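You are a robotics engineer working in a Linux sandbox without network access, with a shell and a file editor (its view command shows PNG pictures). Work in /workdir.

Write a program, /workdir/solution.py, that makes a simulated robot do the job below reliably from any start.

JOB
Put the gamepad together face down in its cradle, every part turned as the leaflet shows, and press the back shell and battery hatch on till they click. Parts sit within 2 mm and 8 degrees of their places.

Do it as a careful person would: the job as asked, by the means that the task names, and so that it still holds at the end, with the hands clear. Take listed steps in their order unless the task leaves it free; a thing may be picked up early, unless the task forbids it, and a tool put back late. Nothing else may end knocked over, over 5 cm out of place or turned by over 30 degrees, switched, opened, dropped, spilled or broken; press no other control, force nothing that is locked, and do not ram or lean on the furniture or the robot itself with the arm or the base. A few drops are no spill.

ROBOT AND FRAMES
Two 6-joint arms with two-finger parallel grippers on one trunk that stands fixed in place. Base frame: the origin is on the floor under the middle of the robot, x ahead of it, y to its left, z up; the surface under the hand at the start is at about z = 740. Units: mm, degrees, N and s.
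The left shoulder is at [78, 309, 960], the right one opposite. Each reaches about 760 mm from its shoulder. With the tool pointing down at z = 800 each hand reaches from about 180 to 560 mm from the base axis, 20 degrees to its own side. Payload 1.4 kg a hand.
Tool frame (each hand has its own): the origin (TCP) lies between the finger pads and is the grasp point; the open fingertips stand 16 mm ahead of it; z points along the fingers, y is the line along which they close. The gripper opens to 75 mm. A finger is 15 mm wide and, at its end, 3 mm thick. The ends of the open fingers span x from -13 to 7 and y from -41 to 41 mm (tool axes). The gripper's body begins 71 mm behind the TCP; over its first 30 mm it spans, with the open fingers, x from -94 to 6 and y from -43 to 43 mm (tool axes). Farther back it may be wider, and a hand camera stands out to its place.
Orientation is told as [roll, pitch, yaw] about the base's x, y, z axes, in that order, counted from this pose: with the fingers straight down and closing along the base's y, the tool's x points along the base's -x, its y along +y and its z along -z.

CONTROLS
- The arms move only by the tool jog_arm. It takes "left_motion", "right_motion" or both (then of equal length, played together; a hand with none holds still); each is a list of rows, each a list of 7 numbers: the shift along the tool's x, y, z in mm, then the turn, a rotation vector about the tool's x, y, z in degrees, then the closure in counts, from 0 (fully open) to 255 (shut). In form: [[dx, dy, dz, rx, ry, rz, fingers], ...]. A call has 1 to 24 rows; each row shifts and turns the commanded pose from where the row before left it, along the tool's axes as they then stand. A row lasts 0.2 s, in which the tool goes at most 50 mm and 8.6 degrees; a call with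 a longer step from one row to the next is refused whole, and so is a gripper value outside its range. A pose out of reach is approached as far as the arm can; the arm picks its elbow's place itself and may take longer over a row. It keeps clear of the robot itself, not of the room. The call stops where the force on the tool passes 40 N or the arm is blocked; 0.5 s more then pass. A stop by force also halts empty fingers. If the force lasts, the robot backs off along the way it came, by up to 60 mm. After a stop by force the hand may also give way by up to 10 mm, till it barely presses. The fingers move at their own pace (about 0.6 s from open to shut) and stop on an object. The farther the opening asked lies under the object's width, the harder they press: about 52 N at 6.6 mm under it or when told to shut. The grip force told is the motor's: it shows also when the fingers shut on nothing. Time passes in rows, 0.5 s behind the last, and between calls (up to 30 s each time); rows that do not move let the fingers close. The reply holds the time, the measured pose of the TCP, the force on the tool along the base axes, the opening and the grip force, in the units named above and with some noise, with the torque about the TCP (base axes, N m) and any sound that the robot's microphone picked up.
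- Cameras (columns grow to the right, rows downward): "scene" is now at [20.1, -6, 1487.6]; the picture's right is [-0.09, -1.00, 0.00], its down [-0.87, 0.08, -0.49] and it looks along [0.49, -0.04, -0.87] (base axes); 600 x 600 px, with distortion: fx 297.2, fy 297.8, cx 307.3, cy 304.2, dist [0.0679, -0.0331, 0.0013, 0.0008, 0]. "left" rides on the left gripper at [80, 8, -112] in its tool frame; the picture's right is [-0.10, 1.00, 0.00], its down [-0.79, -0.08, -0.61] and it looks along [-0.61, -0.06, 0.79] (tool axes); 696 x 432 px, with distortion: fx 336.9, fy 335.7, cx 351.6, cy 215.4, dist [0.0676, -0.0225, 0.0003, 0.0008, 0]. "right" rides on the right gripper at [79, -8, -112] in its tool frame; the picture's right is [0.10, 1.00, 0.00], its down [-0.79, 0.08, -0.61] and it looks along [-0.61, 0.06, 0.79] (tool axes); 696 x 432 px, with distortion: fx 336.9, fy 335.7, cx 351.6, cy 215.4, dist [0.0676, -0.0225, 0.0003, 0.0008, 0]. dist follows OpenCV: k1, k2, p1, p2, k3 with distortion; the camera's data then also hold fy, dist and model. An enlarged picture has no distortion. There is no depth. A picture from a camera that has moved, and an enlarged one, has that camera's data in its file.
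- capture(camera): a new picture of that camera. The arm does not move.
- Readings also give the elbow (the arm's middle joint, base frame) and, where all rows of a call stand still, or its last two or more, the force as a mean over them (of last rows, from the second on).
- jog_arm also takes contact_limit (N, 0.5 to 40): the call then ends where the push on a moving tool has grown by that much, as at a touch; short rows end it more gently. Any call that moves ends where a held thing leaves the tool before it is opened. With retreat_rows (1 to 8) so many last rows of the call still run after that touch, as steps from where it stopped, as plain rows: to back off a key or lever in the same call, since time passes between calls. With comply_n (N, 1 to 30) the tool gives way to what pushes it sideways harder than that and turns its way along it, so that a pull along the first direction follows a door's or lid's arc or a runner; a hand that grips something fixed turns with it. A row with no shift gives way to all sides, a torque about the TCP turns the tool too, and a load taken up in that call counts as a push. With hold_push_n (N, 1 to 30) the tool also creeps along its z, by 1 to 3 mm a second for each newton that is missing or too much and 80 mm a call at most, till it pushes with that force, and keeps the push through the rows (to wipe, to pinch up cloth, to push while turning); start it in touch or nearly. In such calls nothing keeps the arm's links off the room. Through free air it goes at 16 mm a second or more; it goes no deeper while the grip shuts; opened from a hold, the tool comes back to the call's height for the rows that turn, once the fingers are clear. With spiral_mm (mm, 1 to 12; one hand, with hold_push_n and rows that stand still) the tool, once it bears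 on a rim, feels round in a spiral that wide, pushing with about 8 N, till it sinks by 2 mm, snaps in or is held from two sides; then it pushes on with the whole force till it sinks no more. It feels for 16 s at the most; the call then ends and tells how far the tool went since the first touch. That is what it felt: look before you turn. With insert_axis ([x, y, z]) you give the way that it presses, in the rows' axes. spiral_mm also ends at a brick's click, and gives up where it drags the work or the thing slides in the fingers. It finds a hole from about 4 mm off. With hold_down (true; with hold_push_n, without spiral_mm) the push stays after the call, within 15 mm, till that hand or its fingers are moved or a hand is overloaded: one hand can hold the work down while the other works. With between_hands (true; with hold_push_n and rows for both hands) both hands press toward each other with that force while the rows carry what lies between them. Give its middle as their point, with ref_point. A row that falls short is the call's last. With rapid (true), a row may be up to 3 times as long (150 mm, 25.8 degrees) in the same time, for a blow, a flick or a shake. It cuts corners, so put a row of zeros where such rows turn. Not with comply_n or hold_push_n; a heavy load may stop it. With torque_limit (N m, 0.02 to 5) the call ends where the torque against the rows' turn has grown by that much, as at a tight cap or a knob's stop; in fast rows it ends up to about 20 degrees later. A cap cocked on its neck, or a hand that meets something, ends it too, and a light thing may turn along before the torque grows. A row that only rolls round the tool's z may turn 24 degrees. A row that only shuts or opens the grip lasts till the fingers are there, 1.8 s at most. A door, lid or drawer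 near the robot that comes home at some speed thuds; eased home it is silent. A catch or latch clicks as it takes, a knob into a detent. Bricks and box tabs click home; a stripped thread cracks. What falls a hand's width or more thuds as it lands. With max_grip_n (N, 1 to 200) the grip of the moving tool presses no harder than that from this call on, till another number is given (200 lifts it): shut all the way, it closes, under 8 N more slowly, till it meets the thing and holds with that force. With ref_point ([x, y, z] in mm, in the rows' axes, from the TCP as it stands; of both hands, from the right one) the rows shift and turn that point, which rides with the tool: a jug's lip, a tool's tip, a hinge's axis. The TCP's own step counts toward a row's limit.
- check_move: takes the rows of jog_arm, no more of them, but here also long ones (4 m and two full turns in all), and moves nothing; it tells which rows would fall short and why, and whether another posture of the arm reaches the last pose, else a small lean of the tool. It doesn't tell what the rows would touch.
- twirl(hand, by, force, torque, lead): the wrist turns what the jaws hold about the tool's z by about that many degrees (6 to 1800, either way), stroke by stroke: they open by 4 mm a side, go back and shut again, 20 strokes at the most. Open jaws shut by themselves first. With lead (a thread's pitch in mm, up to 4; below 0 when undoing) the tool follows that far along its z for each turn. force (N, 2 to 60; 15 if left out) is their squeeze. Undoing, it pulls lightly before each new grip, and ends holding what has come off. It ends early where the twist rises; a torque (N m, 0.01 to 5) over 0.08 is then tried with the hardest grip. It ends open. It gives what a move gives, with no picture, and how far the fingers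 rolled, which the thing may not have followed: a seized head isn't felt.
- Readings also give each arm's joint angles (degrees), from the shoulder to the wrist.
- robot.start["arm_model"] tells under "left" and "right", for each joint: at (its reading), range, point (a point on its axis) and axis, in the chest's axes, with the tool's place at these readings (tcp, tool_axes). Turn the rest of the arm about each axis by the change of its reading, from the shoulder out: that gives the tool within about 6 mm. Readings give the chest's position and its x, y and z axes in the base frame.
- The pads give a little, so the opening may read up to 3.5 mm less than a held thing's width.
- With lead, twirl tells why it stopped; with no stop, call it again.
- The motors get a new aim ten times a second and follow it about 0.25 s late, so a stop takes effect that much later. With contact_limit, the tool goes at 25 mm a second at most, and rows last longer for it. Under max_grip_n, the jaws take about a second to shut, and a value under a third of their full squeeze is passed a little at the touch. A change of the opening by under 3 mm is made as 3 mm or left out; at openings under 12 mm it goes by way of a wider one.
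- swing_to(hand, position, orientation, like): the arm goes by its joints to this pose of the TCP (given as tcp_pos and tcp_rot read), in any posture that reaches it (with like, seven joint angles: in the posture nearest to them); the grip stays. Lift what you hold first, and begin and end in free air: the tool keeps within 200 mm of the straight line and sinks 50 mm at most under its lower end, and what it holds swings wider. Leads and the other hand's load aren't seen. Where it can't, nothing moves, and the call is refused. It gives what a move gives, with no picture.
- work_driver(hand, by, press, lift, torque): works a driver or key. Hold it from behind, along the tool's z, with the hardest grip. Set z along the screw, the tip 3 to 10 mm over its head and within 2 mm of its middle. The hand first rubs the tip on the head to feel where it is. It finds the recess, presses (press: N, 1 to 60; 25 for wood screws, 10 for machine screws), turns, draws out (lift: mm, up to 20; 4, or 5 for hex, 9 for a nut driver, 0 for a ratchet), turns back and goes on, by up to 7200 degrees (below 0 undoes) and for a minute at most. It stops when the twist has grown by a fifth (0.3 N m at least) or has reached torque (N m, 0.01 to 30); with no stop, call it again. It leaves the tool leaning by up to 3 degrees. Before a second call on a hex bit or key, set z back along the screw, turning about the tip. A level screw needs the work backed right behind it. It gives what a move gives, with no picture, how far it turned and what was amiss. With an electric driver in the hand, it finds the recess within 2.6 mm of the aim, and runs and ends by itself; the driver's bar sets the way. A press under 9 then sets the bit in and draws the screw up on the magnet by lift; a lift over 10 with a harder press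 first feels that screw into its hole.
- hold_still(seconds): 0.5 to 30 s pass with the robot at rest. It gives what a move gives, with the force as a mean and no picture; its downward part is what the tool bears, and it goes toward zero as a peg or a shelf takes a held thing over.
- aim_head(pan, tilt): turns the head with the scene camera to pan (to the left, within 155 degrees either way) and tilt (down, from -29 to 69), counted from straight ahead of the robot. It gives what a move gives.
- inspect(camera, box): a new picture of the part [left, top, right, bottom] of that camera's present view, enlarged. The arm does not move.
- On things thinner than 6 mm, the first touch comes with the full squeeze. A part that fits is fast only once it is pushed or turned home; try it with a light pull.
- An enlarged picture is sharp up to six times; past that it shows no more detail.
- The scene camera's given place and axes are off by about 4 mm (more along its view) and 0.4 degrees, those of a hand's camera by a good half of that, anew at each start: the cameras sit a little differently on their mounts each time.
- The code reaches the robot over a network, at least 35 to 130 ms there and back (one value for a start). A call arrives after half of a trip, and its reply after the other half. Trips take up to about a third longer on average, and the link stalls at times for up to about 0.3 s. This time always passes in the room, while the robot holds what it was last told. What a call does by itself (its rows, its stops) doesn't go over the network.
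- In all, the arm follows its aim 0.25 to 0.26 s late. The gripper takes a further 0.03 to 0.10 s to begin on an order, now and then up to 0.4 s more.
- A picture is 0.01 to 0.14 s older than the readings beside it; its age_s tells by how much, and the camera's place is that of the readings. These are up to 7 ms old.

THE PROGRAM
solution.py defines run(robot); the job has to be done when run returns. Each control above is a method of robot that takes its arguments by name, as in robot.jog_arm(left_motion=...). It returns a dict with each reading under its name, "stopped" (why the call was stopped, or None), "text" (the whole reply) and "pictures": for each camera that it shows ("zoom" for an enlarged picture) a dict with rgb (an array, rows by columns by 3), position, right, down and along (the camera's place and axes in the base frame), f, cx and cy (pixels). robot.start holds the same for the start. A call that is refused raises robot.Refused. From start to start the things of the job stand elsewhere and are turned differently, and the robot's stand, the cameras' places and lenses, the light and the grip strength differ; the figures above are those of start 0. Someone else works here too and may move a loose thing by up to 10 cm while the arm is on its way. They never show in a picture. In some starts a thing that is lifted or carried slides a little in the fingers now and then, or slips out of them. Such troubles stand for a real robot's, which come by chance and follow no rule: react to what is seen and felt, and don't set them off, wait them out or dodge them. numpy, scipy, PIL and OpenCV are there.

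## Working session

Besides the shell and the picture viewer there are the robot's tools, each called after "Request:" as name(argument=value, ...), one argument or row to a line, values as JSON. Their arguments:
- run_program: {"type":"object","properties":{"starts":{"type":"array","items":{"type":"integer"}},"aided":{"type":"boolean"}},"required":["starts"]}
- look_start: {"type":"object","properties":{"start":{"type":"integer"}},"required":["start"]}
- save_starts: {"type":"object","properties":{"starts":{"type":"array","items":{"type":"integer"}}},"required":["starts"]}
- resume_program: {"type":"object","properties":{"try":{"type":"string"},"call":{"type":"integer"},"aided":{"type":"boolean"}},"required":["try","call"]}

Start 0 reads:
t: 0.0
left_tcp_pos: [280.7, 435.8, 966.5]
left_tcp_rot: [0.3, 1.2, 0.5]
left_force: [-0.4, -0.1, -0.7]
left_moment: [0.03, 0.01, 0.0]
left_grip_width: 75.0
left_grip_force: 0.1
left_joint angles: [-26.7, 6.6, 0.0, 100.9, 73.5, 90.8, -26.2]
left_elbow: [105.1, 322.9, 1221.9]
right_tcp_pos: [293.9, -156.0, 968.6]
right_tcp_rot: [0.5, 0.4, 0.4]
right_force: [0.5, 0.0, -0.7]
right_moment: [0.04, -0.02, 0.0]
right_grip_width: 75.0
right_grip_force: 0.0
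right_joint angles: [27.1, 9.1, 0.0, 97.3, 73.7, 89.3, 26.7]
right_elbow: [114.9, -272.2, 1221.0]
chest position: [0.1, -0.1, 960.1]
chest axes: [[1.0, 0.0004, 0.0], [-0.0004, 1.0, 0.0], [0.0, 0.0, 1.0]]
head pan, tilt: [-5.3, 60.8]
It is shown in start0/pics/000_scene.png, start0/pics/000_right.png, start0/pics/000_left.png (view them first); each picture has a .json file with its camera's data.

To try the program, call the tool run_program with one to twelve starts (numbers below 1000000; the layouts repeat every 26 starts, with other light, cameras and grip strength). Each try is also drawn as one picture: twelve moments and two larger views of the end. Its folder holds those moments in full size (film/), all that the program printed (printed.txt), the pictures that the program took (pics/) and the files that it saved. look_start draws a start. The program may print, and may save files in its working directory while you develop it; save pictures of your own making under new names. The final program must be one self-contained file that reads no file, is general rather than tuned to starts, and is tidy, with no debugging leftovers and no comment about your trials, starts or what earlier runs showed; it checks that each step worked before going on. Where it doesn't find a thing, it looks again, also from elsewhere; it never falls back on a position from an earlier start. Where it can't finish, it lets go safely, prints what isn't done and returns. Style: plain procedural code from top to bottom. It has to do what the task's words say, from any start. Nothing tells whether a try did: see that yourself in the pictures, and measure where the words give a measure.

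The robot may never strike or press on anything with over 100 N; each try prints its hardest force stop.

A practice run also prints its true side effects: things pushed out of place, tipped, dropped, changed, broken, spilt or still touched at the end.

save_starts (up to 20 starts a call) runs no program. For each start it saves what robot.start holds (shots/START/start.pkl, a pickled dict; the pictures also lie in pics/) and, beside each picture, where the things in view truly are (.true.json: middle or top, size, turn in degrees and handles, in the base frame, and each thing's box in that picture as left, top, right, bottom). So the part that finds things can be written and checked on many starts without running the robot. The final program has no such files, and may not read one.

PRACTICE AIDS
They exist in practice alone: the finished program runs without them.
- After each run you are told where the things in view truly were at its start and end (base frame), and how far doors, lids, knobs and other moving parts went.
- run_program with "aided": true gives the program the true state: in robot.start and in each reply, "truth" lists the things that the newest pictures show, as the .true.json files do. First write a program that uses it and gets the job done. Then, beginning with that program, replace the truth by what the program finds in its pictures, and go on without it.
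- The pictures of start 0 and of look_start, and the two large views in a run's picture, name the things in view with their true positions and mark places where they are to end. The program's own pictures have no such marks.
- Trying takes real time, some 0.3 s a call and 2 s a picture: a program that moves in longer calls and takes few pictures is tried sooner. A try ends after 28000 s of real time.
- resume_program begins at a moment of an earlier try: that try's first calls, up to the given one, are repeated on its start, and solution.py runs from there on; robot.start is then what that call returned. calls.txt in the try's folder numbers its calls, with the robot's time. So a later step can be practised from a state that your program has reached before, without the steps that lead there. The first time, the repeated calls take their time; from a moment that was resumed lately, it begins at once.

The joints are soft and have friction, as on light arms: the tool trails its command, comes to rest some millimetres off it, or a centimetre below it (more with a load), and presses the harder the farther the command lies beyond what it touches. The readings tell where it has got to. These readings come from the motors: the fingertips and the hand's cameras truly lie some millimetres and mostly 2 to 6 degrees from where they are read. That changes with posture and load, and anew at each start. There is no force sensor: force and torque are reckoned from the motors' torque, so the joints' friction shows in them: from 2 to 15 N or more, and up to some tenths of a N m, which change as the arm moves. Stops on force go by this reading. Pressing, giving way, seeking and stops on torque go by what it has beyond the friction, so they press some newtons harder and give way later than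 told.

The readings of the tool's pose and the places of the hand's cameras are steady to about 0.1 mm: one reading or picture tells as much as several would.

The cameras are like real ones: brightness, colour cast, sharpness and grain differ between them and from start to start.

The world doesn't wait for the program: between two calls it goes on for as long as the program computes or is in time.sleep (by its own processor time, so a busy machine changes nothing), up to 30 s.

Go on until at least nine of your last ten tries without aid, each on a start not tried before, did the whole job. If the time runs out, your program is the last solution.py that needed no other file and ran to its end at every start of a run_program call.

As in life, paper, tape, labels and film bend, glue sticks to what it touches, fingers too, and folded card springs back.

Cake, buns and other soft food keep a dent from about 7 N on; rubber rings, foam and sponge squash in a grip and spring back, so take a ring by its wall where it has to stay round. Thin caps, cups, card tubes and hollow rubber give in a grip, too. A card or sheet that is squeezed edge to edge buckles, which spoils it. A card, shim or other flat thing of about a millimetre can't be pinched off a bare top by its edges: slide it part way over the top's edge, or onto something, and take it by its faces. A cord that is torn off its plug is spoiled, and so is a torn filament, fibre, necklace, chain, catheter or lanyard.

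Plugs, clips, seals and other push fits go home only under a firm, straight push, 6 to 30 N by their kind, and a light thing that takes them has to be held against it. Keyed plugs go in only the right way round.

```bash
cd /workdir && ls -laR . | head -50 && cat start0/pics/*.json; nproc; free -g; python3 -c "import cv2, scipy, numpy; print(cv2.__version__, scipy.__version__, numpy.__version__)"; pip list 2>/dev/null
```

```text
.:
total 16
drwxr-xr-x  4 agent agent 4096 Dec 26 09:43 .
drwxr-xr-x 22 root  root  4096 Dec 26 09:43 ..
drwxr-xr-x  2 agent agent 4096 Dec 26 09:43 pics
drwxr-xr-x  3 agent agent 4096 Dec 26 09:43 start0

./pics:
total 8
drwxr-xr-x 2 agent agent 4096 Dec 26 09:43 .
drwxr-xr-x 4 agent agent 4096 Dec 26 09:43 ..

./start0:
total 12
drwxr-xr-x 3 agent agent 4096 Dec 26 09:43 .
drwxr-xr-x 4 agent agent 4096 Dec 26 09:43 ..
drwxr-xr-x 2 agent agent 4096 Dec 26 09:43 pics

./start0/pics:
total 1196
drwxr-xr-x 2 agent agent   4096 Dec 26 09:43 .
drwxr-xr-x 3 agent agent   4096 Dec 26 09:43 ..
-rw-r--r-- 1 agent agent    273 Jan  1  1970 000_left.json
-rw-r--r-- 1 agent agent 340966 Jan  1  1970 000_left.png
-rw-r--r-- 1 agent agent    273 Jan  1  1970 000_right.json
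-rw-r--r-- 1 agent agent 415052 Jan  1  1970 000_right.png
-rw-r--r-- 1 agent agent    271 Jan  1  1970 000_scene.json
-rw-r--r-- 1 agent agent 442153 Jan  1  1970 000_scene.png
{"position": [203.6, 442.9, 1080.7], "right": [0.0883, 0.9961, 0.002], "down": [0.8003, -0.0721, 0.5952], "along": [0.5931, -0.051, -0.8035], "f": 336.9, "cx": 351.6, "cy": 215.4, "fy": 335.7, "dist": [0.0676, -0.0225, 0.0003, 0.0008, 0], "model": "radial", "age_s": 0.019}{"position": [216.0, -164.6, 1081.0], "right": [-0.1043, 0.9945, 0.009], "down": [0.791, 0.0774, 0.6069], "along": [0.6028, 0.0704, -0.7947], "f": 336.9, "cx": 351.6, "cy": 215.4, "fy": 335.7, "dist": [0.0676, -0.0225, 0.0003, 0.0008, 0], "model": "radial", "age_s": 0.049}{"position": [20.1, -6.0, 1487.6], "right": [-0.0913, -0.9958, 0.0], "down": [-0.8692, 0.0796, -0.488], "along": [0.486, -0.0445, -0.8728], "f": 297.2, "cx": 307.3, "cy": 304.2, "fy": 297.8, "dist": [0.0679, -0.0331, 0.0013, 0.0008, 0], "model": "radial", "age_s": 0.055}2
               total        used        free      shared  buff/cache   available
Mem:               3           0           3           0           0           3
Swap:              0           0           0
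4.12.0 1.16.1 2.3.5
```

View /workdir/start0/pics/000_scene.png

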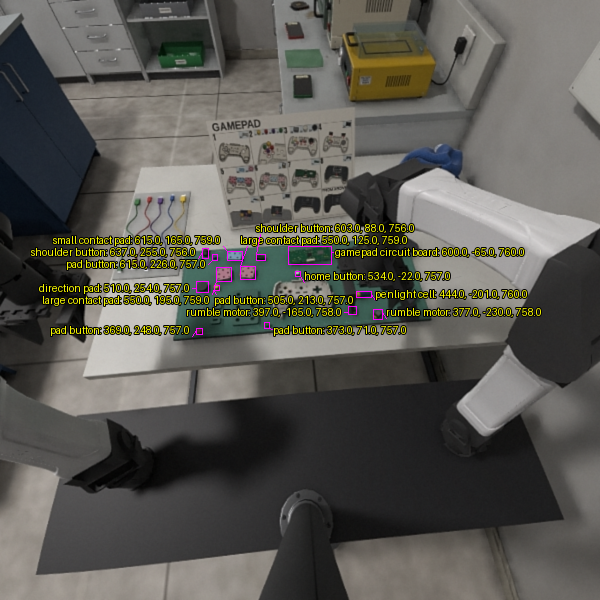

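View /workdir/start0/pics/000_right.png

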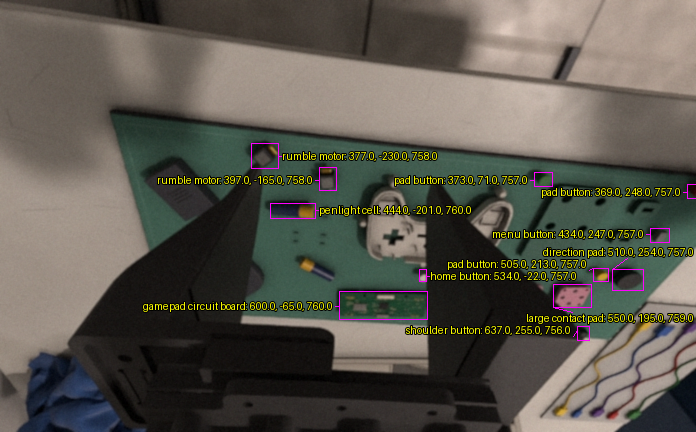

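View /workdir/start0/pics/000_left.png

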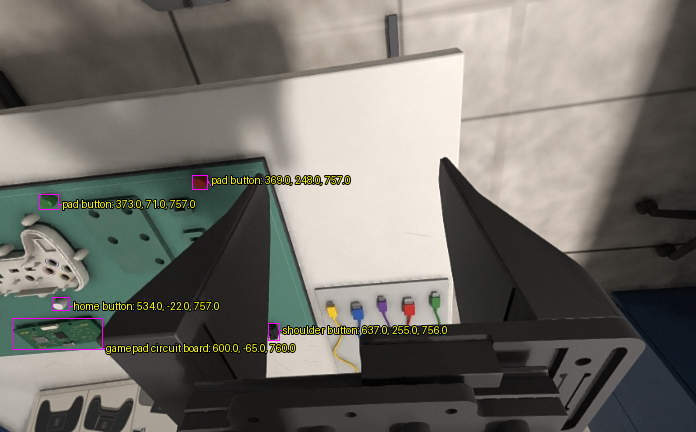

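Request:
save_starts(
  starts=[0,1,2,3,4,5,6,7,8,9,10,11,12],
)

```text
shots/0: start.pkl, pics/000_scene.true.json, pics/000_right.true.json, pics/000_left.true.json
shots/1: start.pkl, pics/000_scene.true.json, pics/000_right.true.json, pics/000_left.true.json
shots/2: start.pkl, pics/000_scene.true.json, pics/000_right.true.json, pics/000_left.true.json
shots/3: start.pkl, pics/000_scene.true.json, pics/000_right.true.json, pics/000_left.true.json
shots/4: start.pkl, pics/000_scene.true.json, pics/000_right.true.json, pics/000_left.true.json
shots/5: start.pkl, pics/000_scene.true.json, pics/000_right.true.json, pics/000_left.true.json
shots/6: start.pkl, pics/000_scene.true.json, pics/000_right.true.json, pics/000_left.true.json
shots/7: start.pkl, pics/000_scene.true.json, pics/000_right.true.json, pics/000_left.true.json
shots/8: start.pkl, pics/000_scene.true.json, pics/000_right.true.json, pics/000_left.true.json
shots/9: start.pkl, pics/000_scene.true.json, pics/000_right.true.json, pics/000_left.true.json
shots/10: start.pkl, pics/000_scene.true.json, pics/000_right.true.json, pics/000_left.true.json
shots/11: start.pkl, pics/000_scene.true.json, pics/000_right.true.json, pics/000_left.true.json
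shots/12: start.pkl, pics/000_scene.true.json, pics/000_right.true.json, pics/000_left.true.json
```

Request:
look_start(
  start=1,
)

```text
t: 0.0
left_tcp_pos: [289.8, 421.8, 966.1]
left_tcp_rot: [0.6, 0.5, 0.7]
left_force: [1.0, 0.0, 0.1]
left_moment: [0.04, 0.04, 0.04]
left_grip_width: 75.0
left_grip_force: 0.0
left_joint angles: [-23.7, 6.4, 0.0, 101.1, 72.8, 90.7, -22.9]
left_elbow: [105.0, 319.9, 1221.9]
right_tcp_pos: [345.0, -272.7, 969.2]
right_tcp_rot: [0.7, 0.0, 0.2]
right_force: [-0.8, -0.7, -1.2]
right_moment: [0.01, 0.03, 0.01]
right_grip_width: 75.0
right_grip_force: 0.1
right_joint angles: [4.4, 12.6, 0.0, 93.0, 74.3, 89.3, 4.2]
right_elbow: [137.1, -294.1, 1218.1]
chest position: [-0.1, -0.1, 960.1]
chest axes: [[1.0, 0.0, 0.0], [0.0, 1.0, 0.0], [0.0, 0.0, 1.0]]
head pan, tilt: [-7.9, 59.5]
pictures: runs/002_start1/pics/000_scene.png, runs/002_start1/pics/000_right.png, runs/002_start1/pics/000_left.png
```

```bash
cd /workdir && ls -R shots/0; cat shots/0/pics/000_scene.true.json; echo; python3 -c "
import pickle
s=pickle.load(open('shots/0/start.pkl','rb'))
for k,v in s.items():
    if k=='pictures':
        for c,p in v.items(): print(c,{a:(b if a!='rgb' else b.shape) for a,b in p.items()})
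    else: print(k,repr(v))
"
```

```text
shots/0:
pics
start.pkl

shots/0/pics:
000_left.json
000_left.png
000_left.true.json
000_right.json
000_right.png
000_right.true.json
000_scene.json
000_scene.png
000_scene.true.json
{"time_s": 0.0, "things": [{"name": "pad button", "centre": [373.0, 71.0, 757.0], "size": [13.0, 13.0, 14.0], "yaw": -142.0, "tilt": 0, "foot_top_z": [750.0, 764.0], "box": [264, 322, 269, 328]}, {"name": "pad button", "centre": [369.0, 248.0, 757.0], "size": [13.0, 13.0, 14.0], "yaw": 126.0, "tilt": 0, "foot_top_z": [750.0, 764.0], "box": [196, 328, 202, 334]}, {"name": "pad button", "centre": [615.0, 226.0, 757.0], "size": [13.0, 13.0, 14.0], "yaw": 110.0, "tilt": 0, "foot_top_z": [750.0, 764.0], "box": [212, 254, 217, 260]}, {"name": "home button", "centre": [534.0, -22.0, 757.0], "size": [13.0, 13.0, 14.0], "yaw": 8.0, "tilt": 0, "foot_top_z": [750.0, 764.0], "box": [295, 271, 300, 276]}, {"name": "pad button", "centre": [505.0, 213.0, 757.0], "size": [13.0, 13.0, 14.0], "yaw": -83.0, "tilt": 0, "foot_top_z": [750.0, 764.0], "box": [214, 285, 219, 290]}, {"name": "large contact pad", "centre": [550.0, 195.0, 759.0], "size": [40.0, 40.0, 5.0], "yaw": -82.0, "tilt": 0, "foot_top_z": [757.0, 762.0], "box": [216, 267, 231, 281]}, {"name": "shoulder button", "centre": [637.0, 255.0, 756.0], "size": [26.0, 12.0, 13.0], "yaw": -3.0, "tilt": 0, "foot_top_z": [750.0, 763.0], "box": [202, 248, 208, 258]}, {"name": "rumble motor", "centre": [397.0, -165.0, 758.0], "size": [18.0, 25.0, 16.0], "yaw": -80.0, "tilt": 0, "foot_top_z": [750.0, 766.0], "box": [348, 306, 356, 314]}, {"name": "menu button", "centre": [434.0, 247.0, 757.0], "size": [15.0, 9.0, 13.0], "yaw": 6.0, "tilt": 0, "foot_top_z": [750.0, 763.0]}, {"name": "large contact pad", "centre": [550.0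, 125.0, 759.0], "size": [40.0, 40.0, 5.0], "yaw": -102.0, "tilt": 0, "foot_top_z": [757.0, 762.0], "box": [240, 266, 255, 279]}, {"name": "shoulder button", "centre": [603.0, 88.0, 756.0], "size": [26.0, 12.0, 13.0], "yaw": 79.0, "tilt": 0, "foot_top_z": [750.0, 763.0], "box": [256, 254, 265, 260]}, {"name": "rumble motor", "centre": [377.0, -230.0, 758.0], "size": [18.0, 25.0, 16.0], "yaw": -138.0, "tilt": 0, "foot_top_z": [750.0, 766.0], "box": [373, 309, 382, 319]}, {"name": "direction pad", "centre": [510.0, 254.0, 757.0], "size": [31.0, 30.0, 14.0], "yaw": 42.0, "tilt": 0, "foot_top_z": [750.0, 764.0], "box": [196, 281, 208, 292]}, {"name": "small contact pad", "centre": [615.0, 165.0, 759.0], "size": [42.0, 29.0, 5.0], "yaw": -98.0, "tilt": 0, "foot_top_z": [757.0, 762.0], "box": [227, 251, 242, 260]}, {"name": "gamepad circuit board", "centre": [600.0, -65.0, 760.0], "size": [128.0, 50.0, 6.0], "yaw": -86.0, "tilt": 0, "foot_top_z": [757.0, 763.0], "box": [288, 246, 331, 264]}, {"name": "penlight cell", "centre": [444.0, -201.0, 760.0], "size": [50.0, 14.0, 14.0], "yaw": 96.0, "tilt": 8, "foot_top_z": [750.0, 771.0], "box": [356, 291, 371, 297]}]}
stopped None
text 't: 0.0\nleft_tcp_pos: [280.7, 435.8, 966.5]\nleft_tcp_rot: [0.3, 1.2, 0.5]\nleft_force: [-0.4, -0.1, -0.7]\nleft_moment: [0.03, 0.01, 0.0]\nleft_grip_width: 75.0\nleft_grip_force: 0.1\nleft_joint angles: [-26.7, 6.6, 0.0, 100.9, 73.5, 90.8, -26.2]\nleft_elbow: [105.1, 322.9, 1221.9]\nright_tcp_pos: [293.9, -156.0, 968.6]\nright_tcp_rot: [0.5, 0.4, 0.4]\nright_force: [0.5, 0.0, -0.7]\nright_moment: [0.04, -0.02, 0.0]\nright_grip_width: 75.0\nright_grip_force: 0.0\nright_joint angles: [27.1, 9.1, 0.0, 97.3, 73.7, 89.3, 26.7]\nright_elbow: [114.9, -272.2, 1221.0]\nchest position: [0.1, -0.1, 960.1]\nchest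 axes: [[1.0, 0.0004, 0.0], [-0.0004, 1.0, 0.0], [0.0, 0.0, 1.0]]\nhead pan, tilt: [-5.3, 60.8]'
t 0.0
left_tcp_pos [280.7, 435.8, 966.5]
left_tcp_rot [0.3, 1.2, 0.5]
left_force [-0.4, -0.1, -0.7]
left_moment [0.03, 0.01, 0.0]
left_grip_width 75.0
left_grip_force 0.1
left_joint angles [-26.7, 6.6, 0.0, 100.9, 73.5, 90.8, -26.2]
left_elbow [105.1, 322.9, 1221.9]
right_tcp_pos [293.9, -156.0, 968.6]
right_tcp_rot [0.5, 0.4, 0.4]
right_force [0.5, 0.0, -0.7]
right_moment [0.04, -0.02, 0.0]
right_grip_width 75.0
right_grip_force 0.0
right_joint angles [27.1, 9.1, 0.0, 97.3, 73.7, 89.3, 26.7]
right_elbow [114.9, -272.2, 1221.0]
chest position [0.1, -0.1, 960.1]
chest axes [[1.0, 0.0004, 0.0], [-0.0004, 1.0, 0.0], [0.0, 0.0, 1.0]]
head pan, tilt [-5.3, 60.8]
scene {'position': array([  20.1,   -6. , 1487.6]), 'right': array([-0.0913, -0.9958,  0.    ]), 'down': array([-0.8692,  0.0796, -0.488 ]), 'along': array([ 0.486 , -0.0445, -0.8728]), 'f': 297.2, 'cx': 307.3, 'cy': 304.2, 'fy': 297.8, 'dist': array([ 0.0679, -0.0331,  0.0013,  0.0008,  0.    ]), 'model': 'radial', 'age_s': 0.055, 'rgb': (600, 600, 3)}
right {'position': array([ 216. , -164.6, 1081. ]), 'right': array([-0.1043,  0.9945,  0.009 ]), 'down': array([0.791 , 0.0774, 0.6069]), 'along': array([ 0.6028,  0.0704, -0.7947]), 'f': 336.9, 'cx': 351.6, 'cy': 215.4, 'fy': 335.7, 'dist': array([ 0.0676, -0.0225,  0.0003,  0.0008,  0.    ]), 'model': 'radial', 'age_s': 0.049, 'rgb': (432, 696, 3)}
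left {'position': array([ 203.6,  442.9, 1080.7]), 'right': array([0.0883, 0.9961, 0.002 ]), 'down': array([ 0.8003, -0.0721,  0.5952]), 'along': array([ 0.5931, -0.051 , -0.8035]), 'f': 336.9, 'cx': 351.6, 'cy': 215.4, 'fy': 335.7, 'dist': array([ 0.0676, -0.0225,  0.0003,  0.0008,  0.    ]), 'model': 'radial', 'age_s': 0.019, 'rgb': (432, 696, 3)}
arm_model {'left': {'at': [-26.75, 6.57, 0.0, 100.9, 73.49, 90.76, -26.23], 'range': [[-148.0, 173.0], [-88.0, 118.0], [0.0, 0.0], [2.0, 175.0], [-88.0, 88.0], [2.0, 178.0], [-118.0, 118.0]], 'point': [[60.0, 300.0, -40.9], [77.9, 309.0, 0.0], [77.9, 309.0, 0.0], [104.9, 322.6, 262.3], [329.6, 435.9, 245.9], [363.8, 453.1, 171.3], [327.8, 435.5, 136.6]], 'axis': [[0.0, 0.0, -1.0], [-0.4501, 0.893, 0.0], [0.0, 0.0, 0.0], [-0.4501, 0.893, 0.0], [-0.4501, 0.893, 0.0], [0.8929, 0.45, -0.0169], [0.0211, -0.0043, 0.9998]], 'slides': [False, False, False, False, False, False, False], 'tcp': [281.0, 435.6, 6.6], 'tool_axes': [[-0.9997, -0.0091, 0.0211], [-0.009, 1.0, 0.0045], [-0.0211, 0.0043, -0.9998]]}, 'right': {'at': [27.08, 9.12, 0.0, 97.34, 73.7, 89.34, 26.68], 'range': [[-148.0, 173.0], [-88.0, 118.0], [0.0, 0.0], [2.0, 175.0], [-88.0, 88.0], [2.0, 178.0], [-118.0, 118.0]], 'point': [[60.0, -300.0, -40.9], [77.8, -290.9, 0.0], [77.8, -290.9, 0.0], [115.1, -271.8, 260.7], [339.4, -157.1, 248.8], [374.4, -139.3, 174.6], [338.9, -156.9, 139.5]], 'axis': [[0.0, 0.0, 1.0], [-0.4552, 0.8904, 0.0], [0.0, 0.0, 0.0], [-0.4552, 0.8904, 0.0], [-0.4552, 0.8904, 0.0], [-0.8904, -0.4552, 0.0029], [-0.0078, 0.009, -0.9999]], 'slides': [False, False, False, False, False, False, False], 'tcp': [293.9, -156.1, 8.8], 'tool_axes': [[-0.9999, -0.0069, 0.0078], [-0.0068, 0.9999, 0.009], [-0.0078, 0.009, -0.9999]]}}
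```

View /workdir/runs/002_start1/pics/000_scene.png

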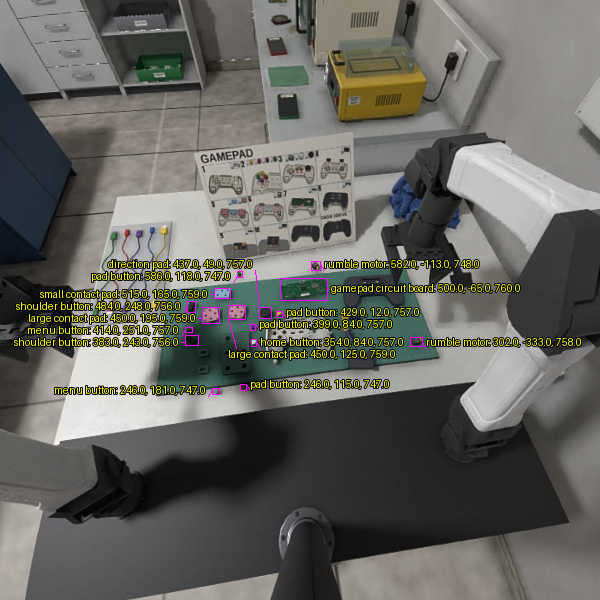

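```bash
cd /workdir && cat > solution.py <<'EOF'
import numpy as np, pickle
def run(robot):
    print(robot.start.get('truth'))
    r = robot.jog_arm(right_motion=[[0,-40,0,0,0,0,0]]*6)
    print(r['text'])
    print(r.keys())
    r = robot.capture(camera='scene')
    print(r['text'])
    for box in ([200,100,370,240],[205,108,285,188],[280,105,360,185],[205,160,285,240],[280,155,360,235],[170,235,310,345],[290,230,440,345],[265,265,345,325]):
        r = robot.inspect(camera='scene', box=box)
        print(r['text'])
        print({k:(v if k!='rgb' else v.shape) for k,v in r['pictures']['zoom'].items()})
    print(r.get('truth'))
EOF
```

```text
(no output)
```

Request:
run_program(
  starts=[0],
  aided=true,
)

```text
start 0: the program ran to its end; ended at 3 s after 10 calls; force stops 0; side effects: none; picture: runs/003_start0/film.png
truly, at the start (base frame, mm): pad button middle [373.0, 71.0, 757.0], turned -142.0 degrees; pad button middle [369.0, 248.0, 757.0], turned 126.0 degrees; pad button middle [615.0, 226.0, 757.0], turned 110.0 degrees; home button middle [534.0, -22.0, 757.0], turned 8.0 degrees; pad button middle [505.0, 213.0, 757.0], turned -83.0 degrees; large contact pad middle [550.0, 195.0, 759.0], turned -82.0 degrees; shoulder button middle [637.0, 255.0, 756.0], turned -3.0 degrees; rumble motor middle [397.0, -165.0, 758.0], turned -80.0 degrees; menu button middle [434.0, 247.0, 757.0], turned 6.0 degrees; large contact pad middle [550.0, 125.0, 759.0], turned -102.0 degrees; shoulder button middle [603.0, 88.0, 756.0], turned 79.0 degrees; rumble motor middle [377.0, -230.0, 758.0], turned -138.0 degrees; direction pad middle [510.0, 254.0, 757.0], turned 42.0 degrees; small contact pad middle [615.0, 165.0, 759.0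], turned -98.0 degrees; gamepad circuit board middle [600.0, -65.0, 760.0], turned -86.0 degrees; penlight cell middle [444.0, -201.0, 760.0], turned 96.0 degrees
truly, at the end (base frame, mm): pad button middle [373.0, 71.0, 757.0], turned -142.0 degrees; pad button middle [369.0, 248.0, 757.0], turned 126.0 degrees; pad button middle [615.0, 226.0, 757.0], turned 110.0 degrees; home button middle [534.0, -22.0, 757.0], turned 8.0 degrees; pad button middle [505.0, 213.0, 757.0], turned -83.0 degrees; menu button middle [679.0, 92.0, 747.0], turned 84.0 degrees; large contact pad middle [550.0, 195.0, 759.0], turned -82.0 degrees; shoulder button middle [637.0, 255.0, 756.0], turned -3.0 degrees; rumble motor middle [397.0, -165.0, 758.0], turned -80.0 degrees; menu button middle [434.0, 247.0, 757.0], turned 6.0 degrees; large contact pad middle [550.0, 125.0, 759.0], turned -102.0 degrees; shoulder button middle [603.0, 88.0, 756.0], turned 79.0 degrees; rumble motor middle [377.0, -230.0, 758.0], turned -138.0 degrees; direction pad middle [510.0, 254.0, 757.0], turned 42.0 degrees; small contact pad middle [615.0, 165.0, 759.0], turned -98.0 degrees; gamepad circuit board middle [600.0, -65.0, 760.0], turned -86.0 degrees
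, 'right': array([-0.0916, -0.9958,  0.    ]), 'down': array([-0.8691,  0.08  , -0.488 ]), 'along': array([ 0.486 , -0.0447, -0.8728]), 'f': 2233.0, 'cx': 317.2, 'cy': 369.0, 'age_s': 0.048, 'rgb': (600, 600, 3)}
[{'name': 'pad button', 'centre': [373.0, 71.0, 757.0], 'size': [13.0, 13.0, 14.0], 'yaw': -142.0, 'tilt': 0, 'foot_top_z': [750.0, 764.0]}, {'name': 'pad button', 'centre': [369.0, 248.0, 757.0], 'size': [13.0, 13.0, 14.0], 'yaw': 126.0, 'tilt': 0, 'foot_top_z': [750.0, 764.0]}, {'name': 'pad button', 'centre': [615.0, 226.0, 757.0], 'size': [13.0, 13.0, 14.0], 'yaw': 110.0, 'tilt': 0, 'foot_top_z': [750.0, 764.0]}, {'name': 'home button', 'centre': [534.0, -22.0, 757.0], 'size': [13.0, 13.0, 14.0], 'yaw': 8.0, 'tilt': 0, 'foot_top_z': [750.0, 764.0]}, {'name': 'pad button', 'centre': [505.0, 213.0, 757.0], 'size': [13.0, 13.0, 14.0], 'yaw': -83.0, 'tilt': 0, 'foot_top_z': [750.0, 764.0]}, {'name': 'large contact pad', 'centre': [550.0, 195.0, 759.0], 'size': [40.0, 40.0, 5.0], 'yaw': -82.0, 'tilt': 0, 'foot_top_z': [757.0, 762.0]}, {'name': 'shoulder button', 'centre': [637.0, 255.0, 756.0], 'size': [26.0, 12.0, 13.0], 'yaw': -3.0, 'tilt': 0, 'foot_top_z': [750.0, 763.0]}, {'name': 'rumble motor', 'centre': [397.0, -165.0, 758.0], 'size': [18.0, 25.0, 16.0], 'yaw': -80.0, 'tilt': 0, 'foot_top_z': [750.0, 766.0]}, {'name': 'menu button', 'centre': [434.0, 247.0, 757.0], 'size': [15.0, 9.0, 13.0], 'yaw': 6.0, 'tilt': 0, 'foot_top_z': [750.0, 763.0]}, {'name': 'large contact pad', 'centre': [550.0, 125.0, 759.0], 'size': [40.0, 40.0, 5.0], 'yaw': -102.0, 'tilt': 0, 'foot_top_z': [757.0, 762.0]}, {'name': 'shoulder button', 'centre': [603.0, 88.0, 756.0], 'size': [26.0, 12.0, 13.0], 'yaw': 79.0, 'tilt': 0, 'foot_top_z': [750.0, 763.0]}, {'name': 'rumble motor', 'centre':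 [377.0, -230.0, 758.0], 'size': [18.0, 25.0, 16.0], 'yaw': -138.0, 'tilt': 0, 'foot_top_z': [750.0, 766.0]}, {'name': 'direction pad', 'centre': [510.0, 254.0, 757.0], 'size': [31.0, 30.0, 14.0], 'yaw': 42.0, 'tilt': 0, 'foot_top_z': [750.0, 764.0]}, {'name': 'small contact pad', 'centre': [615.0, 165.0, 759.0], 'size': [42.0, 29.0, 5.0], 'yaw': -98.0, 'tilt': 0, 'foot_top_z': [757.0, 762.0]}, {'name': 'gamepad circuit board', 'centre': [600.0, -65.0, 760.0], 'size': [128.0, 50.0, 6.0], 'yaw': -86.0, 'tilt': 0, 'foot_top_z': [757.0, 763.0]}, {'name': 'penlight cell', 'centre': [444.0, -201.0, 760.0], 'size': [50.0, 14.0, 14.0], 'yaw': 96.0, 'tilt': 8, 'foot_top_z': [750.0, 771.0]}]
```

```bash
cd /workdir && ls -R runs/003_start0; cut -c1-400 runs/003_start0/printed.txt | head -90; cat runs/003_start0/calls.txt
```

```text
runs/003_start0:
calls.txt
film
film.png
pics
printed.txt
solution.py

runs/003_start0/film:
00_0s.png
01_0s.png
02_0s.png
03_2s.png
04_2s.png
05_2s.png
06_2s.png
07_2s.png
08_2s.png
09_3s.png
10_3s.png
11_3s.png

runs/003_start0/pics:
000_left.json
000_left.png
000_right.json
000_right.png
000_scene.json
000_scene.png
002_scene.json
002_scene.png
003_zoom.json
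003_zoom.png
004_zoom.json
004_zoom.png
005_zoom.json
005_zoom.png
006_zoom.json
006_zoom.png
007_zoom.json
007_zoom.png
008_zoom.json
008_zoom.png
009_zoom.json
009_zoom.png
010_zoom.json
010_zoom.png
[{'name': 'pad button', 'centre': [373.0, 71.0, 757.0], 'size': [13.0, 13.0, 14.0], 'yaw': -142.0, 'tilt': 0, 'foot_top_z': [750.0, 764.0]}, {'name': 'pad button', 'centre': [369.0, 248.0, 757.0], 'size': [13.0, 13.0, 14.0], 'yaw': 126.0, 'tilt': 0, 'foot_top_z': [750.0, 764.0]}, {'name': 'pad button', 'centre': [615.0, 226.0, 757.0], 'size': [13.0, 13.0, 14.0], 'yaw': 110.0, 'tilt': 0, 'foot_top_
t: 1.8
left_tcp_pos: [280.8, 435.8, 966.5]
left_tcp_rot: [0.3, 1.2, 0.5]
left_force: [0.6, -0.1, -0.4]
left_moment: [-0.01, -0.02, 0.01]
left_grip_width: 75.0
left_grip_force: 0.1
left_joint angles: [-26.8, 6.6, 0.0, 100.9, 73.5, 90.8, -26.2]
left_elbow: [105.1, 322.9, 1221.9]
right_tcp_pos: [289.2, -394.9, 965.9]
right_tcp_rot: [-0.2, 0.9, -1.6]
right_force: [-4.9, 1.0, -2.4]
right_moment: [-0.05, -0.01, -0.08]
right_grip_width: 75.0
right_grip_force: 0.0
right_joint angles: [-19.1, 4.7, 0.0, 103.1, 73.0, 90.4, -17.5]
right_elbow: [99.1, -314.0, 1223.0]
right joints allow a turn about the tool's z of: [150.0, -100.0]
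chest position: [0.1, -0.1, 960.1]
chest axes: [[1.0, 0.0, 0.0], [0.0, 1.0, 0.0], [0.0, 0.0, 1.0]]
head pan, tilt: [-5.3, 60.8]
dict_keys(['stopped', 'text', 't', 'left_tcp_pos', 'left_tcp_rot', 'left_force', 'left_moment', 'left_grip_width', 'left_grip_force', 'left_joint angles', 'left_elbow', 'right_tcp_pos', 'right_tcp_rot', 'right_force', 'right_moment', 'right_grip_width', 'right_grip_force', 'right_joint angles', 'right_elbow', "right joints allow a turn about the tool's z of", 'chest position', 'chest axes', 'head 
taken
3.56 times; it has an f, cx and cy of its own
{'position': array([  20.1,   -6.1, 1487.6]), 'right': array([-0.0917, -0.9958,  0.    ]), 'down': array([-0.8691,  0.08  , -0.488 ]), 'along': array([ 0.486 , -0.0447, -0.8728]), 'f': 1057.6, 'cx': 378.2, 'cy': 767.9, 'age_s': 0.032, 'rgb': (600, 600, 3)}
7.59 times; it has an f, cx and cy of its own
{'position': array([  20.1,   -6.1, 1487.6]), 'right': array([-0.0917, -0.9958,  0.    ]), 'down': array([-0.8691,  0.08  , -0.488 ]), 'along': array([ 0.486 , -0.0447, -0.8728]), 'f': 2256.8, 'cx': 766.3, 'cy': 1463.2, 'age_s': 0.035, 'rgb': (600, 600, 3)}
7.58 times; it has an f, cx and cy of its own
{'position': array([  20.1,   -6.1, 1487.6]), 'right': array([-0.0917, -0.9958,  0.    ]), 'down': array([-0.8691,  0.08  , -0.488 ]), 'along': array([ 0.486 , -0.0447, -0.8728]), 'f': 2252.0, 'cx': 205.4, 'cy': 1483.7, 'age_s': 0.035, 'rgb': (600, 600, 3)}
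7.56 times; it has an f, cx and cy of its own
{'position': array([  20.1,   -6.1, 1487.6]), 'right': array([-0.0917, -0.9958,  0.    ]), 'down': array([-0.8691,  0.08  , -0.488 ]), 'along': array([ 0.486 , -0.0447, -0.8728]), 'f': 2247.2, 'cx': 766.9, 'cy': 1077.7, 'age_s': 0.025, 'rgb': (600, 600, 3)}
7.54 times; it has an f, cx and cy of its own
{'position': array([  20.1,   -6.1, 1487.6]), 'right': array([-0.0916, -0.9958,  0.    ]), 'down': array([-0.8691,  0.08  , -0.488 ]), 'along': array([ 0.486 , -0.0447, -0.8728]), 'f': 2240.1, 'cx': 205.0, 'cy': 1113.2, 'age_s': 0.025, 'rgb': (600, 600, 3)}
4.34 times; it has an f, cx and cy of its own
{'position': array([  20.1,   -6.1, 1487.6]), 'right': array([-0.0916, -0.9958,  0.    ]), 'down': array([-0.8691,  0.08  , -0.488 ]), 'along': array([ 0.486 , -0.0447, -0.8728]), 'f': 1288.6, 'cx': 588.2, 'cy': 361.1, 'age_s': 0.025, 'rgb': (600, 600, 3)}
4.05 times; it has an f, cx and cy of its own
{'position': array([  20.1,   -6.1, 1487.6]), 'right': array([-0.0916, -0.9958,  0.    ]), 'down': array([-0.8691,  0.08  , -0.488 ]), 'along': array([ 0.486 , -0.0447, -0.8728]), 'f': 1202.5, 'cx': 69.9, 'cy': 367.0, 'age_s': 0.048, 'rgb': (600, 600, 3)}
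7.51 times; it has an f, cx and cy of its own
{'position': array([  20.1,   -6.1, 1487.6]), 'right': array([-0.0916, -0.9958,  0.    ]), 'down': array([-0.8691,  0.08  , -0.488 ]), 'along': array([ 0.486 , -0.0447, -0.8728]), 'f': 2233.0, 'cx': 317.2, 'cy': 369.0, 'age_s': 0.048, 'rgb': (600, 600, 3)}
[{'name': 'pad button', 'centre': [373.0, 71.0, 757.0], 'size': [13.0, 13.0, 14.0], 'yaw': -142.0, 'tilt': 0, 'foot_top_z': [750.0, 764.0]}, {'name': 'pad button', 'centre': [369.0, 248.0, 757.0], 'size': [13.0, 13.0, 14.0], 'yaw': 126.0, 'tilt': 0, 'foot_top_z': [750.0, 764.0]}, {'name': 'pad button', 'centre': [615.0, 226.0, 757.0], 'size': [13.0, 13.0, 14.0], 'yaw': 110.0, 'tilt': 0, 'foot_top_
1 1.8 s jog_arm
2 1.9 s capture
3 2.0 s inspect
4 2.0 s inspect
5 2.1 s inspect
6 2.2 s inspect
7 2.3 s inspect
8 2.4 s inspect
9 2.5 s inspect
10 2.6 s inspect
```

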